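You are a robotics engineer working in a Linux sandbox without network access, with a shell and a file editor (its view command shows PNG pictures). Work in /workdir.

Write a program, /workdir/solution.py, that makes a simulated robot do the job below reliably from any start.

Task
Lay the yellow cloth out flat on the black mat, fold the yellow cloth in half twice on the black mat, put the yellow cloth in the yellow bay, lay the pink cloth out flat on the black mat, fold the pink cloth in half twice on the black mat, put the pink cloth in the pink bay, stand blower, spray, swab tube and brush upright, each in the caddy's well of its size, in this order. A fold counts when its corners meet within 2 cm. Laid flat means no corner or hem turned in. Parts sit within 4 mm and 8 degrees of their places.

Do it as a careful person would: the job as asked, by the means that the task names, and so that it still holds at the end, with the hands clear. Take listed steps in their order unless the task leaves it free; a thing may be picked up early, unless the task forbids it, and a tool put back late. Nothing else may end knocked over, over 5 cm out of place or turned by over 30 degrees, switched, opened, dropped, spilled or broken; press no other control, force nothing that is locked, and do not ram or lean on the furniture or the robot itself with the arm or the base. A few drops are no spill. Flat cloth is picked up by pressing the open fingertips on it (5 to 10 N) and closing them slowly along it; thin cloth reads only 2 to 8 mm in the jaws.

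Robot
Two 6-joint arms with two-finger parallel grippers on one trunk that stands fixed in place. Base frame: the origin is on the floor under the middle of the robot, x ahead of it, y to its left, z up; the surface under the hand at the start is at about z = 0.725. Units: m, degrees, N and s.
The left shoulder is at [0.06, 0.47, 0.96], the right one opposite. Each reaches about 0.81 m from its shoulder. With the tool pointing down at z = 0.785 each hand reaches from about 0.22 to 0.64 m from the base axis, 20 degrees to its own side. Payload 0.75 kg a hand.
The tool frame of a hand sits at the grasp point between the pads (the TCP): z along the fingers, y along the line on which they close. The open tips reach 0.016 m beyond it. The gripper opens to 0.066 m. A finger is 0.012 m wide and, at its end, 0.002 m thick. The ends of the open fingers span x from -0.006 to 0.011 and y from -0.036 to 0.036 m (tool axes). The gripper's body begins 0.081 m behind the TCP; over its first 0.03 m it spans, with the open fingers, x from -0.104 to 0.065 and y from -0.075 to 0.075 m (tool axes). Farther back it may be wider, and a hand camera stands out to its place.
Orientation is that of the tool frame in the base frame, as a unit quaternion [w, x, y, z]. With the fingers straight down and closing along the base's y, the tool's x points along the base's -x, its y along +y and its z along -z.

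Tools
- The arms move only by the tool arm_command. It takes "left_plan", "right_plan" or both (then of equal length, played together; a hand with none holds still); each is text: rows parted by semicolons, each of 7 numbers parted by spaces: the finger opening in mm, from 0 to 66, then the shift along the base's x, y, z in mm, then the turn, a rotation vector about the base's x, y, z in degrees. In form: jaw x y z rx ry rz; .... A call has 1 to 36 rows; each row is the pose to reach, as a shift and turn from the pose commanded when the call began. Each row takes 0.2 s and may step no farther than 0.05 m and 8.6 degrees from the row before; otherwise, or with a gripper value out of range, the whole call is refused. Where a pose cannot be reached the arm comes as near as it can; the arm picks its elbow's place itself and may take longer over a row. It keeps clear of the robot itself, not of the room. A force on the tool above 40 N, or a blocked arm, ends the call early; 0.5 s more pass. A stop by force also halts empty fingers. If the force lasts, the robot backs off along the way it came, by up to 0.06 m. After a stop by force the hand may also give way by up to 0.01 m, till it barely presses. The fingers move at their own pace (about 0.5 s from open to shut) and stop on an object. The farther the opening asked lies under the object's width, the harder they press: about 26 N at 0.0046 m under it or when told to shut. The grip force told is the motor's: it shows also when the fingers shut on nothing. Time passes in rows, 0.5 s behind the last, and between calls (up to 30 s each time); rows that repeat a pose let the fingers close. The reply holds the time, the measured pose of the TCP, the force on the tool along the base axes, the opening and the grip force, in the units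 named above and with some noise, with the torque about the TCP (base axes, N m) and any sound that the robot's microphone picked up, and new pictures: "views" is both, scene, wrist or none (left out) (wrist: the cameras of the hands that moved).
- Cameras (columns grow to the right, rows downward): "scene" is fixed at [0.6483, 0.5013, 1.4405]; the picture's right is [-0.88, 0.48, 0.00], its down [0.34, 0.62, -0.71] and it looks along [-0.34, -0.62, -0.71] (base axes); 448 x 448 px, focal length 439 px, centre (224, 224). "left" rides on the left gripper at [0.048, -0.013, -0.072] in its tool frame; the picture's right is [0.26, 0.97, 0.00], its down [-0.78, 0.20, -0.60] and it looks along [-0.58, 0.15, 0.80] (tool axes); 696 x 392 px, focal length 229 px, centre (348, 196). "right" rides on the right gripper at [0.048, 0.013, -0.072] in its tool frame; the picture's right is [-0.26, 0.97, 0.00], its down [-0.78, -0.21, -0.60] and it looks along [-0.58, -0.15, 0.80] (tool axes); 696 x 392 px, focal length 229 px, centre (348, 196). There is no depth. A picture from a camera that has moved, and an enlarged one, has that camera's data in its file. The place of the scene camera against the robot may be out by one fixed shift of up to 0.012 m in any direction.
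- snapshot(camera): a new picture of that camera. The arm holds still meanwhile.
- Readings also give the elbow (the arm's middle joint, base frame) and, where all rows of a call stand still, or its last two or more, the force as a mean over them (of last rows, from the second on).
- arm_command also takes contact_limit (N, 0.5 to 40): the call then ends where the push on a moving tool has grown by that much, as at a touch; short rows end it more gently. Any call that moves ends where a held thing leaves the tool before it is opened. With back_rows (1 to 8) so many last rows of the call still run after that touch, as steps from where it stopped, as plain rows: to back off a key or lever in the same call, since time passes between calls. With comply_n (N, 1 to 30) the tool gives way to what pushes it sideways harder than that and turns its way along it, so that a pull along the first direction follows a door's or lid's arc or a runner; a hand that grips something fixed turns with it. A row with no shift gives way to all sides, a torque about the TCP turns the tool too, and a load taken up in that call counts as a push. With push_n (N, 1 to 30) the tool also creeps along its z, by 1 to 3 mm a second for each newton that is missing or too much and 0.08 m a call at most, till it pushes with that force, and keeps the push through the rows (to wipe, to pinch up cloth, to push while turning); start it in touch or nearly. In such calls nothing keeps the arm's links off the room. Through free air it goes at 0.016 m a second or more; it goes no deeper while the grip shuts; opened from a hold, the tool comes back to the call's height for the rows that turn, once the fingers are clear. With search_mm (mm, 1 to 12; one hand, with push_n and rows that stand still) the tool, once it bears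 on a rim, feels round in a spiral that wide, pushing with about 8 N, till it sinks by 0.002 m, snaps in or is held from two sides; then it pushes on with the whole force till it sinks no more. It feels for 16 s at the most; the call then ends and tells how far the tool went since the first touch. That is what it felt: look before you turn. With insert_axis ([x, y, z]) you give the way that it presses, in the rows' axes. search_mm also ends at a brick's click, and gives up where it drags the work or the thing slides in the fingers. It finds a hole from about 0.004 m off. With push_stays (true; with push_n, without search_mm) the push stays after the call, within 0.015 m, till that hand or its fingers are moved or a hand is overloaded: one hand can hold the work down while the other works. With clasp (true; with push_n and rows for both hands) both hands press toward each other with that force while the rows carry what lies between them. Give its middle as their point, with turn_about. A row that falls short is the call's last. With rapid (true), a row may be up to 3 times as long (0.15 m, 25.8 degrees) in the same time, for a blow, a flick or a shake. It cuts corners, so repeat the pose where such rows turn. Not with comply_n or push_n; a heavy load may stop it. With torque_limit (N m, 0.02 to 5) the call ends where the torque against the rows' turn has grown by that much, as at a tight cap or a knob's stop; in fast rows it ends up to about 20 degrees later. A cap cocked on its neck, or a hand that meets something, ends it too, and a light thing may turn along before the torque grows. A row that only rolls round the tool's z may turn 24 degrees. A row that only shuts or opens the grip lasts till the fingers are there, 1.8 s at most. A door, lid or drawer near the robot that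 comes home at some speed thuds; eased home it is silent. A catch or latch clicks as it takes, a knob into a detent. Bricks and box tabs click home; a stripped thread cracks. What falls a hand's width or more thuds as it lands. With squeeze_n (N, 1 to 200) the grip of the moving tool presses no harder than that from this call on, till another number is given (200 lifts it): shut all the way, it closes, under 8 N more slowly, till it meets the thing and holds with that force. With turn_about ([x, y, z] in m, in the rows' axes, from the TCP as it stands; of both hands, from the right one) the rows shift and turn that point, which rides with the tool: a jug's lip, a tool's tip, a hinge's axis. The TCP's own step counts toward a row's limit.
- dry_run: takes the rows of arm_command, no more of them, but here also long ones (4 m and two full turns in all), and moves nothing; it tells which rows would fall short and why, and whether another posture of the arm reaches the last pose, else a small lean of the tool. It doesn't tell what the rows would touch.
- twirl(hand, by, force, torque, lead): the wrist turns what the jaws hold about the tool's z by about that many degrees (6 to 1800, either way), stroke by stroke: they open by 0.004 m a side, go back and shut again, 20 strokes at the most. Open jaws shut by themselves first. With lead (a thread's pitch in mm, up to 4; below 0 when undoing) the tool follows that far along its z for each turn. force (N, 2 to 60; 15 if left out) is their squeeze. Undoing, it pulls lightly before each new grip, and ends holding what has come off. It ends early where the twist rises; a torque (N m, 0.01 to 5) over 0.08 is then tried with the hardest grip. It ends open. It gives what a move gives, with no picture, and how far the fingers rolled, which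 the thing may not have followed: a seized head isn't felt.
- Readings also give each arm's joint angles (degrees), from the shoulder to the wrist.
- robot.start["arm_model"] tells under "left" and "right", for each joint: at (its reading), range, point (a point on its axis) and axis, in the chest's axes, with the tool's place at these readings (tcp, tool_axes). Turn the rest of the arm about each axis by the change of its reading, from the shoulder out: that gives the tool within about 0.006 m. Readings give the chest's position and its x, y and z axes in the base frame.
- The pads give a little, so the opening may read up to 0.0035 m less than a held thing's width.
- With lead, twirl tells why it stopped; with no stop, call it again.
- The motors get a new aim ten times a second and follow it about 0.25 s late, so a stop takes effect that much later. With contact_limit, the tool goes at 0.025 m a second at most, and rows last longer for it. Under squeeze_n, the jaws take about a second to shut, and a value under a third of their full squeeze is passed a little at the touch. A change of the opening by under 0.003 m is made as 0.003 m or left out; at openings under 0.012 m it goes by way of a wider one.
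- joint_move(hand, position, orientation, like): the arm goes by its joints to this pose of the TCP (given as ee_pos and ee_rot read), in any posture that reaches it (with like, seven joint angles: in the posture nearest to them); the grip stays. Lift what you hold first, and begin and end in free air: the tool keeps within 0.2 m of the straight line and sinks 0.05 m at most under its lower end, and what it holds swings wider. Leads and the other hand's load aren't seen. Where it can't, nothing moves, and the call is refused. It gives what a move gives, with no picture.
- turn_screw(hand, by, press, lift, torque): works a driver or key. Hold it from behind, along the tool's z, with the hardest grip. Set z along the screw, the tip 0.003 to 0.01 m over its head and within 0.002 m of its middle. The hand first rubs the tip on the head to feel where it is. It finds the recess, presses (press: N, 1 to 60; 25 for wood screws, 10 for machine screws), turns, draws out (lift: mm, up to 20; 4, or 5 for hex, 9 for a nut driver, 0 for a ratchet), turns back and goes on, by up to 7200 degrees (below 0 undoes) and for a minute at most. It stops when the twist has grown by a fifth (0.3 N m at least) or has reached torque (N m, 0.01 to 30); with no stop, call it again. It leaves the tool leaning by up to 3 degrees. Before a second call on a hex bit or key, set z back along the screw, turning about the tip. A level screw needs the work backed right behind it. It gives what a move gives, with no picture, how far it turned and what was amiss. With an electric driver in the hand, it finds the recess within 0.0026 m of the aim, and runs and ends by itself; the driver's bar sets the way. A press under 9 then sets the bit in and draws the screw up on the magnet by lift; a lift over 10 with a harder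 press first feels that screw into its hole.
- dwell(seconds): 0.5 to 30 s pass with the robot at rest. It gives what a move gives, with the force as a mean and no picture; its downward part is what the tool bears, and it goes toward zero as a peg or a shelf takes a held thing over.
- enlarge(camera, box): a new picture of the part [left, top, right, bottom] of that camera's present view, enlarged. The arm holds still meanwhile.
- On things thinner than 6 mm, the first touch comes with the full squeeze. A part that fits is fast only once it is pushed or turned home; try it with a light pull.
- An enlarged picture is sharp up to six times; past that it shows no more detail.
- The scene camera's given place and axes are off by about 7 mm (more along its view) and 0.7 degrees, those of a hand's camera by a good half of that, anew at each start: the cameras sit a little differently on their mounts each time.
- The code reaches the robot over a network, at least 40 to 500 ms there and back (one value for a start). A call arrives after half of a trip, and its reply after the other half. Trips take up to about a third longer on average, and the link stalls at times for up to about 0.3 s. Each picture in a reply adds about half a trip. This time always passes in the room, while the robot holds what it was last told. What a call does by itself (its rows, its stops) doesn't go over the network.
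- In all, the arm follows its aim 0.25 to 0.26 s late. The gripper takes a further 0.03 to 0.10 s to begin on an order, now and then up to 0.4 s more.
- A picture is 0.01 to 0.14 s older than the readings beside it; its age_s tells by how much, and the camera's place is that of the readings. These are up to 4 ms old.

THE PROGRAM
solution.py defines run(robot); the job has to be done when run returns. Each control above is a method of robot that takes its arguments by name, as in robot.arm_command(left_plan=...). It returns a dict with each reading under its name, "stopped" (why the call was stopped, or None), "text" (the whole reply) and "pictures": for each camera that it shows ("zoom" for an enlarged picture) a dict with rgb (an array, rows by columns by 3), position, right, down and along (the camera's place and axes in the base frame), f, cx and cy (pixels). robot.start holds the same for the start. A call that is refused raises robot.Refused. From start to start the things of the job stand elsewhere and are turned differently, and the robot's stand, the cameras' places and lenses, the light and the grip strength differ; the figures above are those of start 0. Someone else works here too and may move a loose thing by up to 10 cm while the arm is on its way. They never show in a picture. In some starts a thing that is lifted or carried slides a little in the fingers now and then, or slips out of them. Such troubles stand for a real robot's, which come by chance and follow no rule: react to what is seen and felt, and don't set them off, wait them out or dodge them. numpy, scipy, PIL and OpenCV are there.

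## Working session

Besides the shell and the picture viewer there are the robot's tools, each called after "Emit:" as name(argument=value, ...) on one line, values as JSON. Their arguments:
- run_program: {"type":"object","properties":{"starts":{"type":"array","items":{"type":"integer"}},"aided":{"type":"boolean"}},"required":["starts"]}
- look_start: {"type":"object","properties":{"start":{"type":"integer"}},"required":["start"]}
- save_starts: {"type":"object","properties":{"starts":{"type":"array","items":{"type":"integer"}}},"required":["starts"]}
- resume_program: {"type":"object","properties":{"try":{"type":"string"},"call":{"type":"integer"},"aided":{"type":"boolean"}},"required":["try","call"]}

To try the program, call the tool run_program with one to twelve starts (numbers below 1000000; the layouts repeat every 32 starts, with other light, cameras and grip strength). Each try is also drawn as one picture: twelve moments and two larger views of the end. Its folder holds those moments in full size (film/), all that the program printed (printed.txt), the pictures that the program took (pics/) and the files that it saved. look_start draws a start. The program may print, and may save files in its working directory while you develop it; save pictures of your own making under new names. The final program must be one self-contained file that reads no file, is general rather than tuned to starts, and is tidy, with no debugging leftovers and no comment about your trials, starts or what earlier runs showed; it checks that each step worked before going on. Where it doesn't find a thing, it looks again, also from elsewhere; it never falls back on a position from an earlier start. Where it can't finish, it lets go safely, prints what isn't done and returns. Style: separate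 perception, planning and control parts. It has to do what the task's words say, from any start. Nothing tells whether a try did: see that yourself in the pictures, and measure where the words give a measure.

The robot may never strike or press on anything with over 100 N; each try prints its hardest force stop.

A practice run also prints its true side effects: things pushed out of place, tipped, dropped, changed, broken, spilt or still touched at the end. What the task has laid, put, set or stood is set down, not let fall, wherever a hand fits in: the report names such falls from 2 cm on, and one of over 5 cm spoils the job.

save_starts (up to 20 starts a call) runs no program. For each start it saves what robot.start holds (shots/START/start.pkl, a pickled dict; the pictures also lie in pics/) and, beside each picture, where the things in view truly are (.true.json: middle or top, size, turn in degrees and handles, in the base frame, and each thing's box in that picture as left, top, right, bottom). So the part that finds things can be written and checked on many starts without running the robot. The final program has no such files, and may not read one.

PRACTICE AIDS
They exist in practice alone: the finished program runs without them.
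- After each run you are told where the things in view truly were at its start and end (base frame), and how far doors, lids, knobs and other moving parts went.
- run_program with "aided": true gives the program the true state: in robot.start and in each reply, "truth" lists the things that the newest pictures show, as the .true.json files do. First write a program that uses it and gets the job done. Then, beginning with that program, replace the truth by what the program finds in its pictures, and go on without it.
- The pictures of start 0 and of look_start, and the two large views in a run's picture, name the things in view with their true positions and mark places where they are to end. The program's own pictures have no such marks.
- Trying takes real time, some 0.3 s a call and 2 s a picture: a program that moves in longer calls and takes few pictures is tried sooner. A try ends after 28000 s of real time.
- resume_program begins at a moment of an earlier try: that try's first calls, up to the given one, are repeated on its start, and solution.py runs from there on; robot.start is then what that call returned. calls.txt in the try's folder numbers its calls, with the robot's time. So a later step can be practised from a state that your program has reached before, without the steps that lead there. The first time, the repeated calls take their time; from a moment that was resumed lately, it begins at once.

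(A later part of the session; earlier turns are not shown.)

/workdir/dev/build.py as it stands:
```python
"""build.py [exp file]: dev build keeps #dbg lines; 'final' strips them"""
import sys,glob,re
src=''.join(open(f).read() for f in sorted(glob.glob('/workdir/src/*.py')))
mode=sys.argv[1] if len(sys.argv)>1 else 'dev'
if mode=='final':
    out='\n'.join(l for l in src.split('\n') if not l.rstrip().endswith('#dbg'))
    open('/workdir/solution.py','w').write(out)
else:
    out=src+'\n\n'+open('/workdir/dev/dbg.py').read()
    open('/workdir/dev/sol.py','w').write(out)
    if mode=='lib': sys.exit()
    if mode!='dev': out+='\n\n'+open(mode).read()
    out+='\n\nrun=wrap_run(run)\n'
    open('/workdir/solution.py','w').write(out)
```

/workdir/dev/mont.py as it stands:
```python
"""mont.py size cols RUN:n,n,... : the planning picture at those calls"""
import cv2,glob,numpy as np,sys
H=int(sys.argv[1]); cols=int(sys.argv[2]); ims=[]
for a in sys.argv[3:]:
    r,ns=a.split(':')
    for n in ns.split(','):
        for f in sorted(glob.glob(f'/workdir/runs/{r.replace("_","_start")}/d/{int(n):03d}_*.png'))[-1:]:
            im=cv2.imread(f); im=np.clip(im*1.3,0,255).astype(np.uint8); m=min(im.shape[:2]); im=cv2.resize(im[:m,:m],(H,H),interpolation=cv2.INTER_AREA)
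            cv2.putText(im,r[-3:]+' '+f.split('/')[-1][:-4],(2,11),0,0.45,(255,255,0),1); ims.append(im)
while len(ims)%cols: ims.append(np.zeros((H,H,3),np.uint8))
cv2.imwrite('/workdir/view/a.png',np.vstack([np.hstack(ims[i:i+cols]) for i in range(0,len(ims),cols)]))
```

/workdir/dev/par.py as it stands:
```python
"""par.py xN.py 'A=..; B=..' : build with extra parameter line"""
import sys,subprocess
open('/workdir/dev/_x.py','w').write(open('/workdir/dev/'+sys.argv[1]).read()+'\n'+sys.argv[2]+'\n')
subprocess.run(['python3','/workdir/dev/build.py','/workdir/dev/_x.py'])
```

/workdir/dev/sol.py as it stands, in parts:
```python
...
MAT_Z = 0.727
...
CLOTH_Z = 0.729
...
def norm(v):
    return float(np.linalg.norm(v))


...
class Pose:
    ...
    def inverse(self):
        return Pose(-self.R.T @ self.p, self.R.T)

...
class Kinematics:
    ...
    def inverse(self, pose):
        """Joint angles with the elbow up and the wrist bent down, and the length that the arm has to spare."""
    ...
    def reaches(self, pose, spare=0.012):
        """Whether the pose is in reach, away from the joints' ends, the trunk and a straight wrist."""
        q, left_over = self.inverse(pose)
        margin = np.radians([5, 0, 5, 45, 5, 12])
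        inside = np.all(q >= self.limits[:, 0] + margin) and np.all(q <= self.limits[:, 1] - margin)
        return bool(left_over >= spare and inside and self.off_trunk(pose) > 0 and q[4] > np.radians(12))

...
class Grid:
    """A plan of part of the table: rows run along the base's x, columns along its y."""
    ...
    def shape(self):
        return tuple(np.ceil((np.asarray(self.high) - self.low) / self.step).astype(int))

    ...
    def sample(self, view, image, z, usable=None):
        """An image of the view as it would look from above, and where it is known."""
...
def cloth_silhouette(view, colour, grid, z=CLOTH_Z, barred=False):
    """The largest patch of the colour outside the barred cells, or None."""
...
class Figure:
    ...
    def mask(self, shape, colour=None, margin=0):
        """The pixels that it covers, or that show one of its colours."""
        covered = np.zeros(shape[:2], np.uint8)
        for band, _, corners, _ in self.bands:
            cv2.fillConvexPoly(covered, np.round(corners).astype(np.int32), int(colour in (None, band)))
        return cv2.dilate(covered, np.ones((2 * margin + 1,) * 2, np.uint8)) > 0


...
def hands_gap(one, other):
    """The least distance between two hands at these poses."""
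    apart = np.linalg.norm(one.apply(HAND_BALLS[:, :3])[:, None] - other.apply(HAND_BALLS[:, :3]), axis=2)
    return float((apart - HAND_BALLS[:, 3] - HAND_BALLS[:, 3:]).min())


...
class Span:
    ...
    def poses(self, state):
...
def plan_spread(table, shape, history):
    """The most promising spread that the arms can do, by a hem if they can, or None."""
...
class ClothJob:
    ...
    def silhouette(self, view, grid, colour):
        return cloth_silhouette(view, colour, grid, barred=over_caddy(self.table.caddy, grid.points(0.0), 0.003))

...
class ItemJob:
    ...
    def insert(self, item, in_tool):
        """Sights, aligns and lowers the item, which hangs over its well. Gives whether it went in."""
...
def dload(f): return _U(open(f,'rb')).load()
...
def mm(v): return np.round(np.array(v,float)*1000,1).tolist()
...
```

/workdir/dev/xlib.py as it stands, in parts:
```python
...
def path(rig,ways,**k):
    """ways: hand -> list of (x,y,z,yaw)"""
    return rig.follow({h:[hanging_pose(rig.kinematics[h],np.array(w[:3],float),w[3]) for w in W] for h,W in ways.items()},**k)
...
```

Emit:
resume_program(try="076_start805", call=142, aided=true)

```text
start 805: the program ran to its end; ended at 287 s after 38 calls; force stops 0; side effects: none; picture: runs/079_start805/film.png
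truly, at the start (base frame, m): yellow cloth middle [0.483, 0.14, 0.74], its own corners [[0.381, 0.099, 0.726], [0.451, 0.147, 0.726], [0.557, 0.076, 0.727], [0.478, 0.23, 0.727]], 29% lying open; black mat top [0.45, -0.1, 0.727], turned -90.0 degrees; yellow bay top [0.396, -0.37, 0.729], turned -90.0 degrees; pink cloth middle [0.42, 0.264, 0.741], its own corners [[0.429, 0.337, 0.726], [0.504, 0.282, 0.726], [0.403, 0.32, 0.729], [0.329, 0.294, 0.726]], 27% lying open; pink bay top [0.564, -0.37, 0.729], turned -90.0 degrees; air blower middle [0.338, -0.562, 0.777], turned -101.0 degrees; screen spray middle [0.69, -0.55, 0.777], turned -172.0 degrees; swab tube middle [0.425, -0.583, 0.764], turned -47.0 degrees; dusting brush middle [0.569, -0.572, 0.769], turned -64.0 degrees
truly, at the end (base frame, m): yellow cloth middle [0.4, -0.013, 0.731], its own corners [[0.456, 0.049, 0.738], [0.461, 0.051, 0.73], [0.459, 0.046, 0.729], [0.454, 0.046, 0.728]], 26% lying open; black mat top [0.45, -0.1, 0.727], turned -90.0 degrees; yellow bay top [0.396, -0.37, 0.729], turned -90.0 degrees; pink cloth middle [0.42, 0.264, 0.741], its own corners [[0.429, 0.337, 0.726], [0.504, 0.282, 0.726], [0.403, 0.32, 0.729], [0.329, 0.294, 0.726]], 27% lying open; pink bay top [0.564, -0.37, 0.729], turned -90.0 degrees; air blower middle [0.338, -0.562, 0.777], turned -101.0 degrees; screen spray middle [0.69, -0.55, 0.777], turned -172.0 degrees; swab tube middle [0.425, -0.583, 0.764], turned -47.0 degrees; dusting brush middle [0.569, -0.572, 0.769], turned -64.0 degrees; array drive middle [0.365, 0.473, 0.783], turned -90.0 degrees; array drive middle [0.365, 0.501, 0.783], turned -90.0 degrees; array drive middle [0.365, 0.529, 0.783], turned -90.0 degrees; array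 drive middle [0.365, 0.557, 0.783], turned -90.0 degrees; memory module middle [0.484, 0.459, 0.748], turned -90.0 degrees; drive rack middle [0.365, 0.515, 0.74], turned -90.0 degrees; controller card middle [0.518, 0.538, 0.76], turned -90.0 degrees
width 0.0024
unrolled [[0, 0, 1], [4, -1, 2], [2, -1, 12], [5, 5, 4]] xy 7 3d 11 b [456.0, 44.0]
corner 2 left [[0, 0, 1], [5, 0, 2], [2, 3, 11], [7, 5, 3]] xy 9 3d 11 b [454.0, 46.0]
```

```bash
cd /workdir; python3 dev/par.py x43.py 'SCOOP=(42.,5.5,0.,0.005,0.015,8.5); END=-0.033'
```

```text
(no output)
```

Emit:
resume_program(try="076_start805", call=142, aided=true)

```text
start 805: the program ran to its end; ended at 286 s after 38 calls; force stops 0; side effects: none; picture: runs/080_start805/film.png
truly, at the start (base frame, m): yellow cloth middle [0.483, 0.14, 0.74], its own corners [[0.381, 0.099, 0.726], [0.451, 0.147, 0.726], [0.557, 0.076, 0.727], [0.478, 0.23, 0.727]], 29% lying open; black mat top [0.45, -0.1, 0.727], turned -90.0 degrees; yellow bay top [0.396, -0.37, 0.729], turned -90.0 degrees; pink cloth middle [0.42, 0.264, 0.741], its own corners [[0.429, 0.337, 0.726], [0.504, 0.282, 0.726], [0.403, 0.32, 0.729], [0.329, 0.294, 0.726]], 27% lying open; pink bay top [0.564, -0.37, 0.729], turned -90.0 degrees; air blower middle [0.338, -0.562, 0.777], turned -101.0 degrees; screen spray middle [0.69, -0.55, 0.777], turned -172.0 degrees; swab tube middle [0.425, -0.583, 0.764], turned -47.0 degrees; dusting brush middle [0.569, -0.572, 0.769], turned -64.0 degrees
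truly, at the end (base frame, m): yellow cloth middle [0.402, -0.02, 0.732], its own corners [[0.451, 0.033, 0.741], [0.458, 0.044, 0.732], [0.462, 0.046, 0.73], [0.457, 0.048, 0.728]], 26% lying open; black mat top [0.45, -0.1, 0.727], turned -90.0 degrees; yellow bay top [0.396, -0.37, 0.729], turned -90.0 degrees; pink cloth middle [0.42, 0.264, 0.741], its own corners [[0.429, 0.337, 0.726], [0.504, 0.282, 0.726], [0.403, 0.32, 0.729], [0.329, 0.294, 0.726]], 27% lying open; pink bay top [0.564, -0.37, 0.729], turned -90.0 degrees; air blower middle [0.338, -0.562, 0.777], turned -101.0 degrees; screen spray middle [0.69, -0.55, 0.777], turned -172.0 degrees; swab tube middle [0.425, -0.583, 0.764], turned -47.0 degrees; dusting brush middle [0.569, -0.572, 0.769], turned -64.0 degrees; array drive middle [0.365, 0.473, 0.783], turned -90.0 degrees; array drive middle [0.365, 0.501, 0.783], turned -90.0 degrees; array drive middle [0.365, 0.529, 0.783], turned -90.0 degrees; array drive middle [0.365, 0.557, 0.783], turned -90.0 degrees; memory module middle [0.484, 0.459, 0.748], turned -90.0 degrees; drive rack middle [0.365, 0.515, 0.74], turned -90.0 degrees; controller card middle [0.518, 0.538, 0.76], turned -90.0 degrees
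width 0.003
unrolled [[0, 0, 1], [5, -3, 8], [-11, -23, 24], [-12, -8, 6]] xy 26 3d 34 b [456.0, 47.0]
corner 2 left [[0, 0, 1], [5, -2, 3], [-6, -15, 14], [1, -4, 5]] xy 17 3d 21 b [457.0, 48.0]
```

```bash
cd /workdir; HALF=0.1 python3 dev/crop.py 0.6 4 079_start805/d/*_see 080_start805/d/*_see
```

```text
(no output)
```

View /workdir/view/a.png

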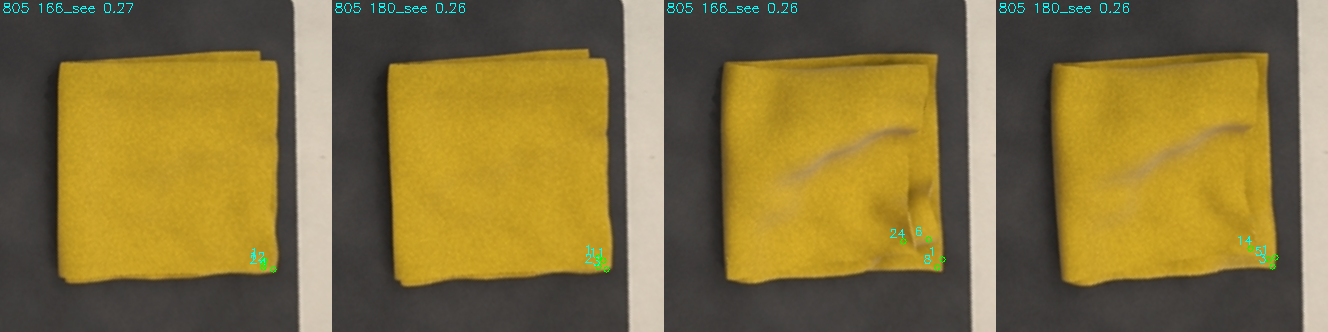

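```bash
cd /workdir; cat dev/t40.py; python3 dev/t40.py 076; ls runs/076_start*/d/*bay.pkl; grep -n "BAY\|CADDY" src/a_geometry.py src/b_perception.py | head -30
```

```text
import glob,re,numpy as np,sys
for r in sorted(set(f.split('/')[-1][:3] for f in glob.glob('/workdir/runs/*'))):
    out=[]
    for f in sorted(glob.glob(f'/workdir/runs/{r}_*/dbg.txt')):
        o=[]
        for l in open(f):
            m=re.search(r'REL (\[\[.*\]\]) max (\d+) \[([\d.]+), ([-\d.]+)',l)
            if m:
                c=np.array([[0,0,0]]+eval(m.group(1))); xy=max(np.linalg.norm((a-b)[:2]) for a in c for b in c)
                o.append(('b' if float(m.group(4))<-0.3 else '')+'%d/%s'%(xy,m.group(2)))
        if o: out.append(','.join(o))
    if out: print(r,' | '.join(out))
043 11/15,b11/16
050 b145/150,15/20,b16/17 | b127/130,b59/60 | 18/20,b20/21,16/16,b16/20 | 8/14,b17/20,b118/122 | 31/32,b23/24,b178/179 | b124/125,b135/138 | 27/28,b16/21,b109/115
057 24/29,b29/33,b120/122 | 22/26,b12/15,28/30,b35/39 | b153/155,13/17,b15/19 | b153/155,23/24,b17/19 | 18/18,b11/15,31/31,b43/44 | b168/173,b138/142 | b148/150,b158/161
065 27/27,b40/42,b54/58 | 24/25,b16/21 | 9/20,b8/22,10/33,b16/35 | 11/20,b13/21 | 36/45,b27/42,48/54,b51/53
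069 21/22,b17/17
071 32/34,b24/25,6/9,b15/15 | 50/50,b39/39 | 9/20,b18/21 | b25/26,34/35,b29/33 | 15/17,b13/14,57/59,b52/52
075 42/49,b32/37 | 18/38,b21/38 | 26/27,b28/31 | b122/126
076 41/45,b53/54 | 36/42,b49/53 | 23/31,b34/39 | 26/27,b27/28 | 25/31,b33/37 | 31/40,b37/41 | 30/37,b44/47 | 21/25,b42/44 | 19/19,b29/29
079 7/11,8/11
080 25/34,17/21
runs/076_start800/d/213_bay.pkl
runs/076_start801/d/318_bay.pkl
runs/076_start803/d/177_bay.pkl
runs/076_start804/d/226_bay.pkl
runs/076_start805/d/180_bay.pkl
runs/076_start806/d/235_bay.pkl
runs/076_start807/d/313_bay.pkl
runs/076_start809/d/202_bay.pkl
runs/076_start810/d/314_bay.pkl
src/a_geometry.py:24:BAY_Z = 0.7295
src/a_geometry.py:25:BAY_PITCH = 0.168
src/a_geometry.py:26:BAY_FRAME_INSIDE = 0.135
src/a_geometry.py:27:CADDY_BOX = np.array([[-0.17, -0.138], [0.17, 0.086]])
src/a_geometry.py:28:CADDY_TOP = 0.753
src/b_perception.py:180:BAY_CENTRES = {"yellow": np.array([-BAY_PITCH / 2, 0.0]), "pink": np.array([BAY_PITCH / 2, 0.0])}
src/b_perception.py:182:    square_outline("caddy", colour, centre, [BAY_FRAME_INSIDE] * 2, BAY_Z, 10) for colour, centre in BAY_CENTRES.items()]
```

```bash
cd /workdir; HALF=0.1 python3 dev/crop.py 0.7 5 '076_start8*/d/*_bay'
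```

```text
(no output)
```

View /workdir/view/a.png

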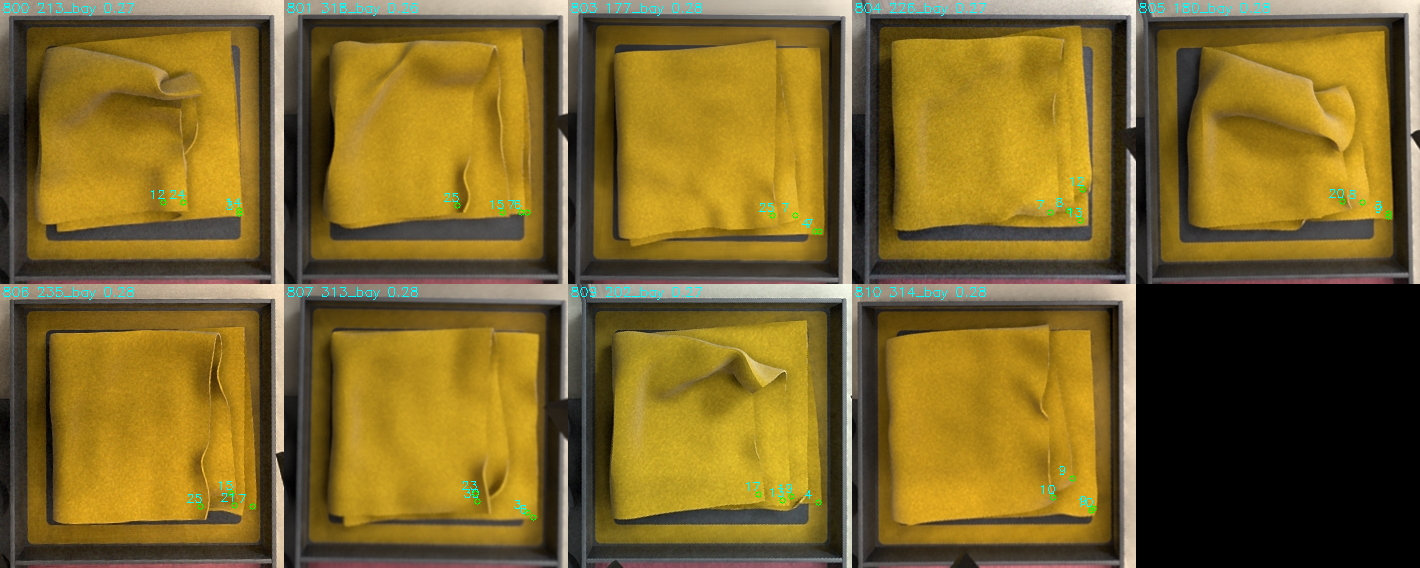

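```bash
cd /workdir; cat dev/tr.py; python3 dev/tr.py 076
```

```text
"""tr.py RUN: one token per move"""
import sys,glob,re
for r in sorted(glob.glob('/workdir/runs/'+sys.argv[1]+'*')):
    out=[]
    for l in open(r+'/dbg.txt'):
        m=re.match(r'\[(\d+) (\d+)s\] (.*)',l)
        if not m: continue
        n,t,x=m.groups(); w=x.split()
        if w[0]=='see': out.append(f' {n}:{w[1][0]}{int(100*float(w[5] if len(w)>4 else w[3]))}')
        elif w[0]=='spread' and w[1]=='merit': out.append('>'+{'True':'H','False':'R'}.get(w[-1],w[-1][0].upper()))
        elif w[0]=='drag': out.append('>D')
        elif w[0]=='lacks': out.append('i'+','.join('%s/%.0f'%(a,float(b)) for a,b in re.findall(r'\((\d), ([\d.]+)\)',x)))
        elif w[0]=='worst': out.append('=%.0f'%float(w[1]))
        elif w[0]=='MISSED': out.append('miss')
        elif w[0]=='SET': out.append('setdown')
        elif w[0]=='STOP': out.append('!'+('left' if 'left the tool' in x else 'F' if 'force' in x.split('time')[0] else 'reach'))
        elif w[0]=='lifted': out.append('('+','.join(re.findall(r'\], ([\d.]+)\)',x))+')')
        elif w[0]=='taut': out.append('n' if w[2]=='True' else 'o')
        elif w[0]=='fold1': out.append('>FOLD1')
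        elif w[0]=='lift2': out.append('>L'+w[4])
        elif w[0]=='PAIRS': out.append(x[5:].replace(' ',''))
        elif w[0]=='REL': out.append(' REL'+re.search(r'max (\d+)',x).group(1))
        elif w[0] in('UNFINISHED','Traceback'): out.append(' '+w[0])
    print(r.split('start')[1],''.join(out))
800  44:y28>R(2.3,3.5)o 70:y50>R(2.0,2.3)o 90:y83>H(2.0,2.0)n 117:y98i0/18,0/20 134:y100i=5>H!left(2.3,2.0)n 163:y99i=8>FOLD1 176:y50[[-1,2,13],[1,10,11]] 198:y26 REL45 REL54 217:p27>D(2.3) 231:p41>R(2.3,2.7)o 254:p33>R(2.7,9.7)o 277:p42>R(2.0,3.5)o 296:p67>H(2.7,2.7)n UNFINISHED
801  44:y28>R(3.8,2.6)o 67:y38>R(1.9,8.3)o 90:y71>H(1.9,7.7)n 117:y89i0/55,0/24 133:y92i0/46,1/19=46>R(1.3,2.6)o 149:y95>H(1.9,2.2)n 174:y95i0/25,0/10 193:y96i=9>H(1.9,2.2)n 220:y90i0/24,0/12,0/20 245:y92i0/10,0/19 266:y94=11>FOLD1 285:y49[[1,-2,2],[-2,7,1]] 305:y27 REL42 REL53 322:p27>D(3.2) UNFINISHED
802  44:y28>R(4.0,3.4)o 66:y43>R(1.7,4.2)o 88:y59>H(2.7,3.4)n 120:y42>D(1.1) 135:y45>R(2.7,2.1)o 155:y62>R(2.1,2.9)o 174:y67>R(2.5,2.1)o 196:y66>R(2.7,2.5)o 217:y65>R(2.7,2.1)o 237:y66>D(2.5) 252:y39>R(2.9,1.9)o 275:y69>H(2.3,1.9)n UNFINISHED
803  44:y28>R(3.4,4.2)o 65:y39>R(1.9,4.9)o 84:y79>H(2.7,2.3)n 111:y94i0/10 120:y96i=4>FOLD1 139:y51[[2,2,4],[7,10,18]] 162:y27 REL31 REL39 181:p27>D(2.3) 200:p44>H(1.9,2.7)n 225:p45>R(2.7,1.9)o 245:p74>H(2.3,1.9)n 274:p90i0/38,0/15,0/17 299:p97i=8>H(2.3,2.3)n 323:p94i2/10 332:p96i=7>FOLD1 UNFINISHED
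804  44:y28>R(4.6,2.7)o 66:y42>R(2.2,1.9)o 86:y81>H(2.4,2.4)n 114:y89i1/29,1/21,1/24 136:y92i0/20,0/14,1/15,1/16,1/13 176:y95=10>FOLD1 190:y51[[5,6,4],[20,-10,4]] 213:y27 REL27 REL28 230:p27>D(1.9) 250:p51>R(1.9,1.9)o 273:p71>R(2.2,2.2)o 295:p80>H(1.9,2.4)n 325:p97i0/9 337:p98i=8>FOLD1 UNFINISHED
805  44:y28>R(3.6,3.9)o 66:y42>R(2.1,2.1)o 88:y97>H(2.4,2.4)n 118:y93i1/11 127:y94i=9>FOLD1 142:y49[[5,-2,8],[1,0,11]] 165:y26 REL31 REL37 184:p27>D(2.1) 202:p45>R(2.4,1.5)o 223:p61>H(2.4,2.4)n 250:p90i0/22,0/10 269:p91i0/15 279:p91=10>H(1.8,2.4)n 306:p93i=8>H(2.4,2.1)n 335:p78i0/43,0/49,1/26,0/35,0/28,1/11 UNFINISHED
806  44:y28>R(3.9,2.7)o 66:y43>R(2.4,2.4)o 85:y78>H(1.5,2.4)n 116:y93i1/20,0/11,1/13 143:y94i1/13,0/13 159:y95=19>H(2.1,2.1)n 184:y95i=9>FOLD1 201:y49[[-3,-6,17],[-8,-2,18]] 221:y26 REL40 REL41 239:p27>D(2.4) 253:p41>R(2.1,1.8)o 276:p74>R(2.4,2.1)o 295:p85>H(2.4,2.4)n 320:p94i1/22,0/18,0/22 UNFINISHED
807  44:y28>R(2.5,4.6)o 66:y38>R(1.8,4.1)o 85:y76>H(1.8,2.1)n 111:y78i0/55,0/62,0/29 136:y80i0/43,0/22,0/14 160:y81=47>H(1.8,2.3)n 189:y81>R(1.8,2.5)o 208:y81>H(1.8,2.5)n 237:y98i0/15,0/10 252:y98i=10>FOLD1 271:y50[[0,0,0],[13,6,6]] 297:y27 REL37 REL47 317:p27>D!F(2.3) 338:p43>R(1.8,1.6)o UNFINISHED
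808  44:y28>R(2.9,2.5)o 71:y40>R(2.4,2.9)o 90:y90>H(2.5,1.9)n 120:y88>H(2.5,2.4)n 149:y94>H(2.4,2.5)n 177:y88i1/22,1/20,1/22 203:y88i1/16,1/17 220:y90=22>H(8.5,2.5)n 249:y84i1/37,0/22,1/23,1/9 284:y90i1/30,1/17 305:y90=30>H(2.2,2.1)n 333:y81>Hmiss 346:y76>D(1.6) UNFINISHED
809  44:y28>R(2.2,3.5)o 67:y50>R(2.2,2.6)o 88:y65>H(2.6,2.2)n 116:y87i1/29,1/25,1/29 138:y95i0/9 149:y97=8>FOLD1 167:y50[[1,-1,1],[-10,-14,24]] 186:y26 REL25 REL44 206:p27>D(2.2) 220:p43>H(2.2,2.2)n 248:p69>H(1.6,2.6)n 272:p96i0/19,0/13,0/9 300:p99i=8>H(1.6,1.9)n UNFINISHED
810  44:y28>R(4.6,2.6)o 69:y45>Rmiss 85:y44>R(2.0,3.4)o 104:y64>H(1.8,3.0)n 127:y81i0/41,0/10 145:y80i0/45 154:y79=48>H(2.3,2.5)n 185:y93i=7>FOLD1 201:y50[[10,-3,19],[20,0,16]] 203:y50[[10,-3,19],[20,0,16]]>R(2.2,2.3)o 224:y95>H(2.3,2.6)n 249:y93i0/24,0/16 268:y95i=8>FOLD1 282:y49[[4,-3,5],[-20,6,4]] 301:y25 REL19 REL29 UNFINISHED
811  44:y28>R(4.0,4.3)o 67:y45>R(1.9,2.5)o 90:y48>R(1.5,4.0)o 111:y51>R(2.2,1.9)o 129:y67>R(2.5,2.2)o 148:y86>H(1.9,2.5)n 177:y85i0/36,1/28,0/21,1/20,1/29 217:y86i0/15,1/25 240:y88=31>H(1.5,2.5)n 266:y85i1/26,1/28,0/18,1/27 300:y88i1/18,1/21 316:y89=29>H(7.7,2.5)n 339:y77i1/31,1/28,0/38,0/19,0/27 UNFINISHED
```

```bash
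cd /workdir; python3 dev/crop.py 0.85 4 076_start801/d/266_see 076_start804/d/176_see 076_start805/d/127_see 076_start806/d/184_see 076_start810/d/185_see 076_start810/d/268_see 076_start803/d/120_see 076_start800/d/134_see; for a in 801:266 804:176 805:127 806:184 810:185 810:268 803:120 800:134; do grep -h "^\[${a#*:} .*\(OFF\|quad\|see\)" runs/076_start${a%:*}/dbg.txt | sort -u | cut -c1-170; done
```

```text
[266 463s] see yellow area 0.98 open 0.94 top 0.742
[176 291s] see yellow area 0.98 open 0.95 top 0.744
[127 200s] OFF iron nr0( -1,  5, 0) fr1(  6,  3,12) fl2(  0,  4, 6) nl3(  3,  2, 1) [244 251 258 255]
[127 200s] see yellow area 0.99 open 0.94 top 0.74
[184 316s] OFF iron nr1(  0,  6,14) fr2( 10,  4,12) fl3(  2,  6,16) nl0(  0,  0, 2) [258 257 248 254]
[184 316s] quad [258.5, 257.2, 248.0, 253.7] dent bulge blunt skew margin [2.1, 10.2, 6.0, 3.3, 11.9] [6.0, 4.1, 1.2, 1.1]
[184 316s] see yellow area 1.01 open 0.95 top 0.744
[185 344s] OFF iron nr1( -1,  5, 0) fr0(  7,  8,15) fl3( 13,  0,13) nl2( -1,  1, 6) [250 255 249 255]
[185 344s] quad [250.1, 255.3, 249.0, 255.2] dent bulge blunt skew margin [10.2, 8.2, 4.6, 4.0, 19.6] [4.6, 3.5, 0.6, 3.1]
[185 344s] see yellow area 0.99 open 0.93 top 0.743
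[268 512s] OFF iron nr0(  1,  5, 0) fr1( 15,  4,12) fl2(  5,  1, 3) nl3( -3,  1, 0) [260 251 248 261]
[268 512s] see yellow area 1.02 open 0.95 top 0.74
[120 201s] OFF iron nr0( -2,  0,10) fr1( 10,  2,16) fl2(  0,  5, 2) nl3( -1,  2, 0) [251 258 255 250]
[120 201s] see yellow area 1.00 open 0.96 top 0.744
[134 233s] OFF iron nr1( -1,  3, 0) fr0(  4,  1, 1) fl3(  2,  1, 1) nl2( -2,  2,-2) [257 260 256 256]
[134 233s] see yellow area 1.03 open 1.0 top 0.735
```

View /workdir/view/a.png

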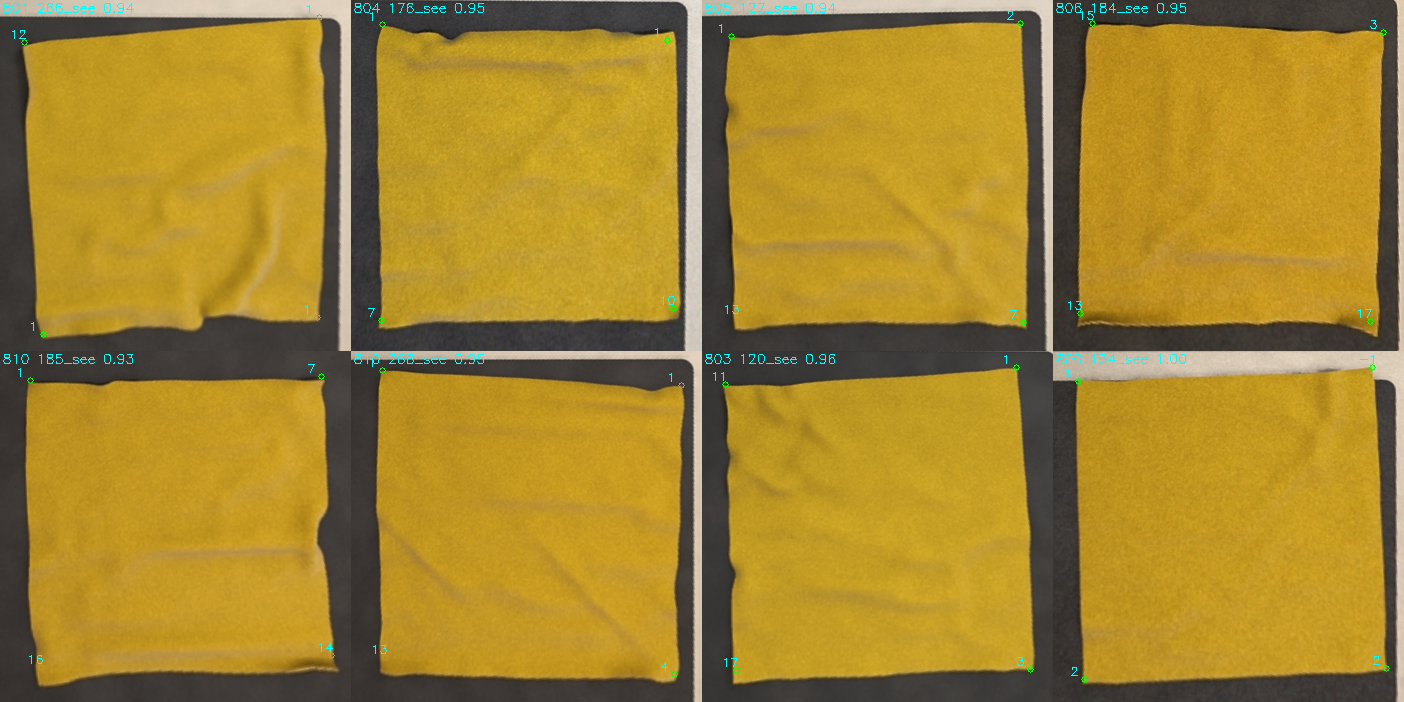

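```bash
cd /workdir; python3 dev/crop.py 1.05 5 076_start808/d/{120,149,177,220,249}_see 076_start808/d/{305,333}_see 076_start811/d/{148,177,240,266,316,339}_see 076_start805/d/{306,335}_see
```

```text
(no output)
```

View /workdir/view/a.png

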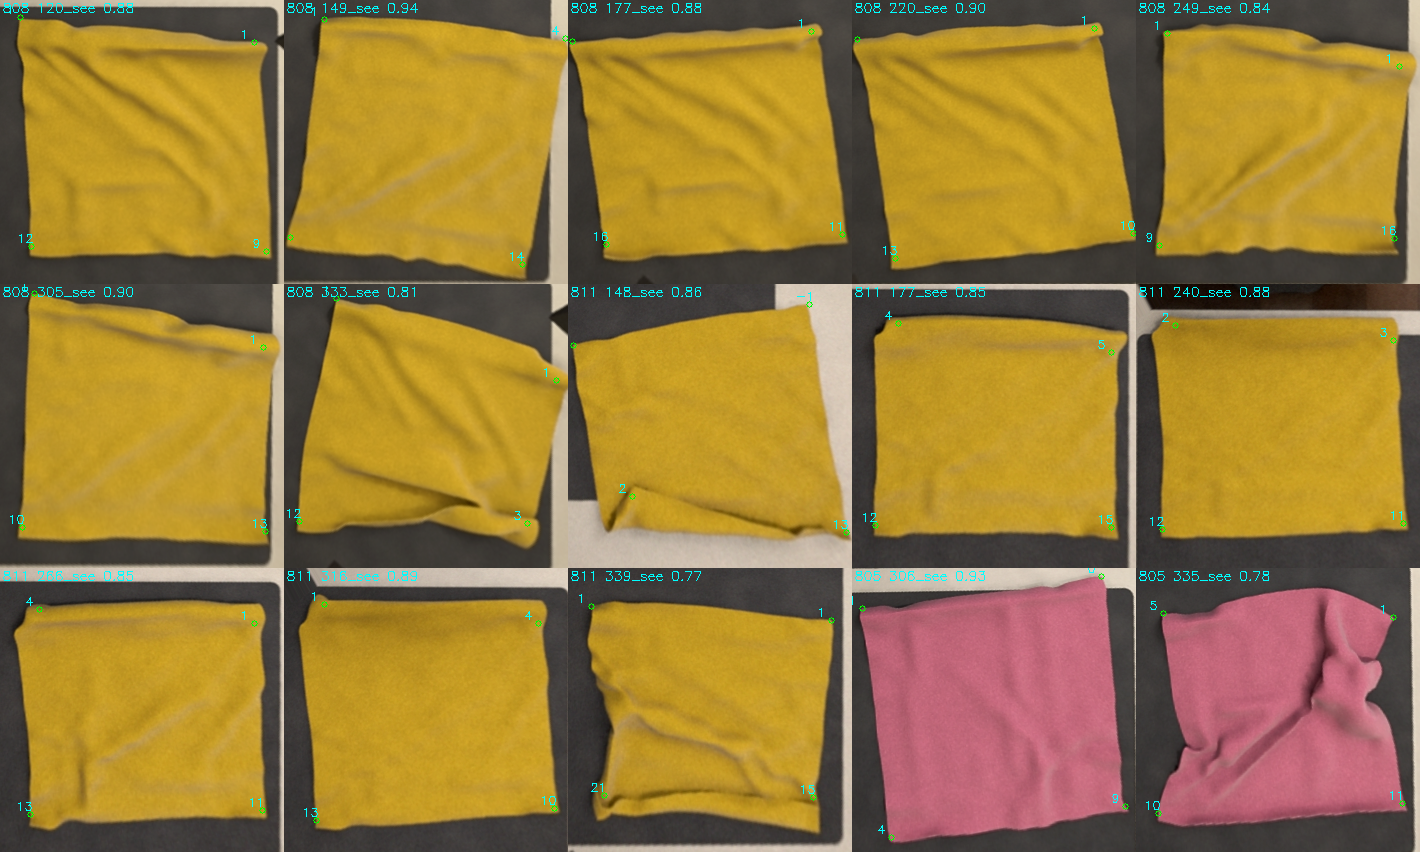

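```bash
cd /workdir; python3 dev/mont.py 230 6 076_802:88,120,135,155,174,196,217,237,252,275 076_811:90,111,129 076_800:231,254,277,296 076_810:104
```

```text
(no output)
```

View /workdir/view/a.png

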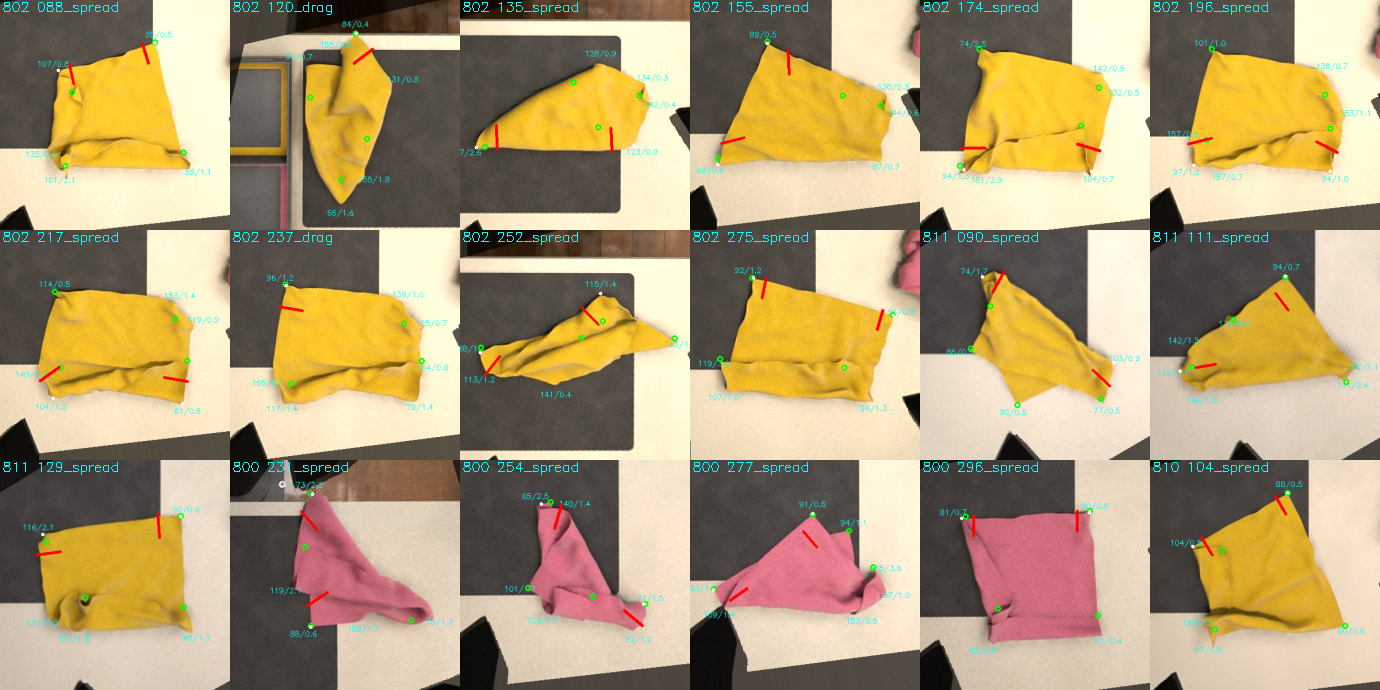

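```bash
cd /workdir; python3 dev/build.py lib; cat > dev/t45.py <<'E'
import sys; sys.path.insert(0,'/workdir/dev')
from sol import *
job=dload('/workdir/runs/076_start805/ck/088see.pkl')[0]; T=job.table
v,g,_=dload('/workdir/runs/076_start805/d/088_see.pkl'); S=job.silhouette(v,g,'yellow')
plan=plan_spread(T,S,job.history); span=plan.span; print(span.twists, plan.length,{h:g.yaw for h,g in plan.grasps.items()})
for y in (-0.078,-0.128):
  for x,z,roll in ((0.605,0.298,0),(0.58,0.298,0),(0.555,0.298,0),(0.593,0.262,0),(0.543,0.236,0),(0.45,0.14,10),(0.33,0.016,25),(0.31,0.016,25),(0.31,0.016,35)):
    P=span.poses([x,y,MAT_Z+z,90,0.205,roll])
    print(y,x,z,{h:(np.round(np.degrees(np.arcsin(p.R[:2,2]))).tolist(),T.arms[h].reaches(p,0.008),np.degrees(T.arms[h].inverse(p)[0][4]).round()) for h,p in P.items()},mm(hands_gap(*P.values())))
E
python3 dev/t45.py; cat src/c_planning.py | sed -n 1,91p
```

```text
{'left': np.float64(-180.0), 'right': np.float64(0.0)} 0.20465302604270147 {'left': np.float64(-76.44341611128291), 'right': np.float64(104.4835561846785)}
-0.078 0.605 0.298 {'left': ([34.0, -27.0], True, np.float64(52.0)), 'right': ([23.0, 12.0], True, np.float64(74.0))} 72.7
-0.078 0.58 0.298 {'left': ([31.0, -26.0], True, np.float64(56.0)), 'right': ([17.0, 10.0], True, np.float64(82.0))} 65.0
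-0.078 0.555 0.298 {'left': ([26.0, -23.0], True, np.float64(65.0)), 'right': ([12.0, 7.0], True, np.float64(90.0))} 52.8
-0.078 0.593 0.262 {'left': ([30.0, -24.0], True, np.float64(55.0)), 'right': ([16.0, 8.0], True, np.float64(82.0))} 59.1
-0.078 0.543 0.236 {'left': ([20.0, -19.0], True, np.float64(67.0)), 'right': ([5.0, 3.0], True, np.float64(90.0))} 34.1
-0.078 0.45 0.14 {'left': ([10.0, -12.0], True, np.float64(61.0)), 'right': ([10.0, 12.0], True, np.float64(47.0))} 32.6
-0.078 0.33 0.016 {'left': ([24.0, -12.0], True, np.float64(26.0)), 'right': ([9.0, 12.0], True, np.float64(17.0))} 38.5
-0.078 0.31 0.016 {'left': ([21.0, -12.0], True, np.float64(27.0)), 'right': ([9.0, 12.0], True, np.float64(15.0))} 36.4
-0.078 0.31 0.016 {'left': ([21.0, -12.0], True, np.float64(27.0)), 'right': ([9.0, 12.0], True, np.float64(16.0))} 36.8
-0.128 0.605 0.298 {'left': ([38.0, -34.0], True, np.float64(38.0)), 'right': ([18.0, 8.0], True, np.float64(82.0))} 87.7
-0.128 0.58 0.298 {'left': ([34.0, -32.0], True, np.float64(47.0)), 'right': ([13.0, 6.0], True, np.float64(90.0))} 78.0
-0.128 0.555 0.298 {'left': ([31.0, -31.0], True, np.float64(51.0)), 'right': ([7.0, 3.0], True, np.float64(97.0))} 71.2
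-0.128 0.593 0.262 {'left': ([34.0, -31.0], True, np.float64(42.0)), 'right': ([13.0, 6.0], True, np.float64(84.0))} 76.9
-0.128 0.543 0.236 {'left': ([25.0, -26.0], True, np.float64(54.0)), 'right': ([0.0, 0.0], True, np.float64(96.0))} 55.2
-0.128 0.45 0.14 {'left': ([10.0, -12.0], True, np.float64(70.0)), 'right': ([10.0, 12.0], True, np.float64(45.0))} 32.6
-0.128 0.33 0.016 {'left': ([24.0, -12.0], True, np.float64(33.0)), 'right': ([6.0, 12.0], True, np.float64(18.0))} 41.0
-0.128 0.31 0.016 {'left': ([18.0, -12.0], True, np.float64(34.0)), 'right': ([6.0, 12.0], True, np.float64(15.0))} 36.4
-0.128 0.31 0.016 {'left': ([17.0, -12.0], True, np.float64(35.0)), 'right': ([4.0, 12.0], True, np.float64(18.0))} 36.8


# --------------------------------------------------------------------------------------
# Planning: poses from which to look
# --------------------------------------------------------------------------------------
REST = {"left": Pose(np.array([0.37, 0.49, 1.04]), tool_axes(0)), "right": Pose(np.array([0.37, -0.53, 1.04]), tool_axes(0))}


def radial(arm, place):
    """Heading from the arm's shoulder to a place."""
    return heading(np.asarray(place)[:2] - arm.shoulder[:2])


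def within_reach(arm, pose):
    """The pose, drawn toward the shoulder and away from the trunk as far as it takes to reach it."""
    for _ in range(40):
        if arm.off_trunk(pose) < 0:
            pose = pose.shifted([0.005, 0.0, 0.0])
        elif arm.inverse(pose)[1] < 0.015:
            pose = pose.shifted(at_height(-0.01 * direction(radial(arm, pose.p)), 0.0))
        else:
            break
    return pose


def joint_path(arm, start, end, count=8):
    """Poses on the way on which the joints turn evenly, never lower than its ends."""
    start, end = within_reach(arm, start), within_reach(arm, end)
    first, last = arm.inverse(start)[0], arm.inverse(end)[0]
    poses = [arm.forward(first + share * (last - first)) for share in np.linspace(0, 1, count)]
    return [pose.shifted(max(0.0, min(start.tip[2], end.tip[2]) - pose.tip[2]) * UP) for pose in poses]


def hands_gap(one, other):
    """The least distance between two hands at these poses."""
    apart = np.linalg.norm(one.apply(HAND_BALLS[:, :3])[:, None] - other.apply(HAND_BALLS[:, :3]), axis=2)
    return float((apart - HAND_BALLS[:, 3] - HAND_BALLS[:, 3:]).min())


def in_turns(paths):
    """Two hands' paths as stages: together, or one after the other if they would come too near."""
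    if len(paths) < 2:
        return [paths]
    left, right = (paths[hand] for hand in HANDS)
    choices = [(zip(left, right), [paths]),
               ([(pose, right[0]) for pose in left] + [(left[-1], pose) for pose in right], [{"left": left}, {"right": right}]),
               ([(left[0], pose) for pose in right] + [(pose, right[-1]) for pose in left], [{"right": right}, {"left": left}])]
    return max(choices, key=lambda choice: min(0.06, *(hands_gap(*pair) for pair in choice[0])))[1]


def room_to_turn(poses):
    """Shifts that take two hands so far apart that each can turn freely."""
    across = at_height(poses["left"].p - poses["right"].p, 0.0)
    shift = max(0.0, 0.34 - norm(across)) / 2 * unit(across)
    return {"left": shift, "right": -shift}


def calibration_poses(arm, target):
    """Poses that show the target with the arm's joints at well varied angles."""
    outward = radial(arm, target)
    table = [(0, 5, 0, 0.32), (40, 22, 90, 0.30), (-10, 25, 40, 0.20), (-50, 25, -30, 0.27), (-35, 25, -90, 0.31),
             (5, 22, -100, 0.21), (50, 12, -160, 0.27), (15, 28, 0, 0.33), (-30, 10, 150, 0.24)]
    poses = []
    for yaw, lean, toward, distance in table:
        axes = tool_axes(outward + yaw, lean, outward + toward)
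        poses.append(within_reach(arm, Pose(at_height(target, TABLE_Z) - distance * axes[:, 2], axes)))
    return poses


def viewing_pose(arm, sample, points, heights=(0.48, 0.42, 0.36, 0.30)):
    """The pose whose camera sees most of the points past the open fingers, and most
    squarely from above. `sample` is any view of that camera with open fingers."""
    free, camera = sample.free(8), sample.calibration.camera_in_tool(sample.camera)
    free[:6] = free[-6:] = free[:, :6] = free[:, -6:] = False
    middle, size = points.mean(axis=0), np.array(free.shape[::-1]) - 1
    outward, found = radial(arm, middle), []
    sights = [np.append((np.array([column, row]) - sample.centre) / sample.f, 1.0)
              for column in (250, 300, 350, 400, 450) for row in (60, 90, 120, 160)]
    for yaw, lean in itertools.product(range(-60, 61, 20), range(-10, 41, 10)):
        axes = tool_axes(outward + yaw, lean, outward)
        for sight, height in itertools.product(sights, heights):
            ray = unit(axes @ camera.R @ sight)
            if ray[2] < -0.6:
                eye = Pose(middle + ray * height / ray[2], axes @ camera.R)
                columns, rows = np.clip(sample.project(points, eye)[0], 0, size).astype(int).T
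                merit = 4 * free[rows, columns].mean() - np.arccos(-ray[2]) - 0.001 * abs(yaw) - 0.2 * height
                found.append((merit, eye))
    for _, eye in sorted(found, key=lambda entry: -entry[0]):
        if arm.reaches(eye @ camera.inverse()):
            return eye @ camera.inverse()
    raise Unfinished("no pose was found from which to look")
```

```bash
cd /workdir; cat > dev/t46.py <<'E'
"""relief maps"""
import sys,glob; sys.path.insert(0,'/workdir/dev')
from sol import *
def relief(view,grid,mask,s1=1.0,s2=4):
    L=np.log(grid.sample(view,view.rgb.astype(np.float32).max(2),CLOTH_Z)[0]+5)
    m=ndimage.binary_erosion(mask,iterations=3).astype(float)
    G=lambda s: ndimage.gaussian_filter(L*m,s)/np.maximum(ndimage.gaussian_filter(m,s),1e-3)
    return (G(s1)-G(s2))*m
ims=[]; cols=int(sys.argv[1]); half=float(os.environ.get('HALF',0.15)); Z=float(os.environ.get('Z',1))
for a in sys.argv[2:]:
  for f in sorted(glob.glob('/workdir/runs/'+a+'*.pkl')):
    z,g,T=dload(f)[:3]; best=None
    for col in ('yellow','pink'):
        S=cloth_silhouette(z,col,g)
        if S and (best is None or norm(S.centre-(g.low+g.high)/2)<norm(best.centre-(g.low+g.high)/2)): best=S; colour=col
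    G=Grid(best.centre-half,best.centre+half,0.001); S=cloth_silhouette(z,colour,G); r=relief(z,G,S.mask); n=int(2000*half)-1
    im=np.clip(128+r*1500,0,255).astype(np.uint8)[:n,:n]; im[~S.mask[:n,:n]]=60; im=cv2.resize(im,None,fx=Z,fy=Z)
    cv2.putText(im,f.split('_start')[1].replace('/d/',' ')[:-4]+' %.3f'%np.median(np.abs(r[S.mask])),(2,12),0,0.45,255,1); ims.append(im)
while len(ims)%cols: ims.append(ims[0]*0)
cv2.imwrite('/workdir/view/a.png',np.vstack([np.hstack(ims[i:i+cols]) for i in range(0,len(ims),cols)]))
E
python3 dev/t46.py 5 076_start808/d/{120,149,249}_see 076_start811/d/{148,177,240,316,339}_see 076_start806/d/{116,184}_see; cp view/a.png view/b.png; Z=1.4 HALF=0.085 python3 dev/t46.py 6 076_start80{0/d/198,1/d/305,3/d/162,4/d/213,5/d/165,6/d/221,7/d/297,9/d/186}_see 076_start810/d/301_see 079_start805/d/180_see 080_start805/d/*_see; python3 - <<'E'
import cv2,numpy as np
a=cv2.imread('/workdir/view/b.png');b=cv2.imread('/workdir/view/a.png');w=max(a.shape[1],b.shape[1])
cv2.imwrite('/workdir/view/a.png',np.vstack([np.pad(x,((0,0),(0,w-x.shape[1]),(0,0))) for x in (a,b)]))
E
```

```text
(no output)
```

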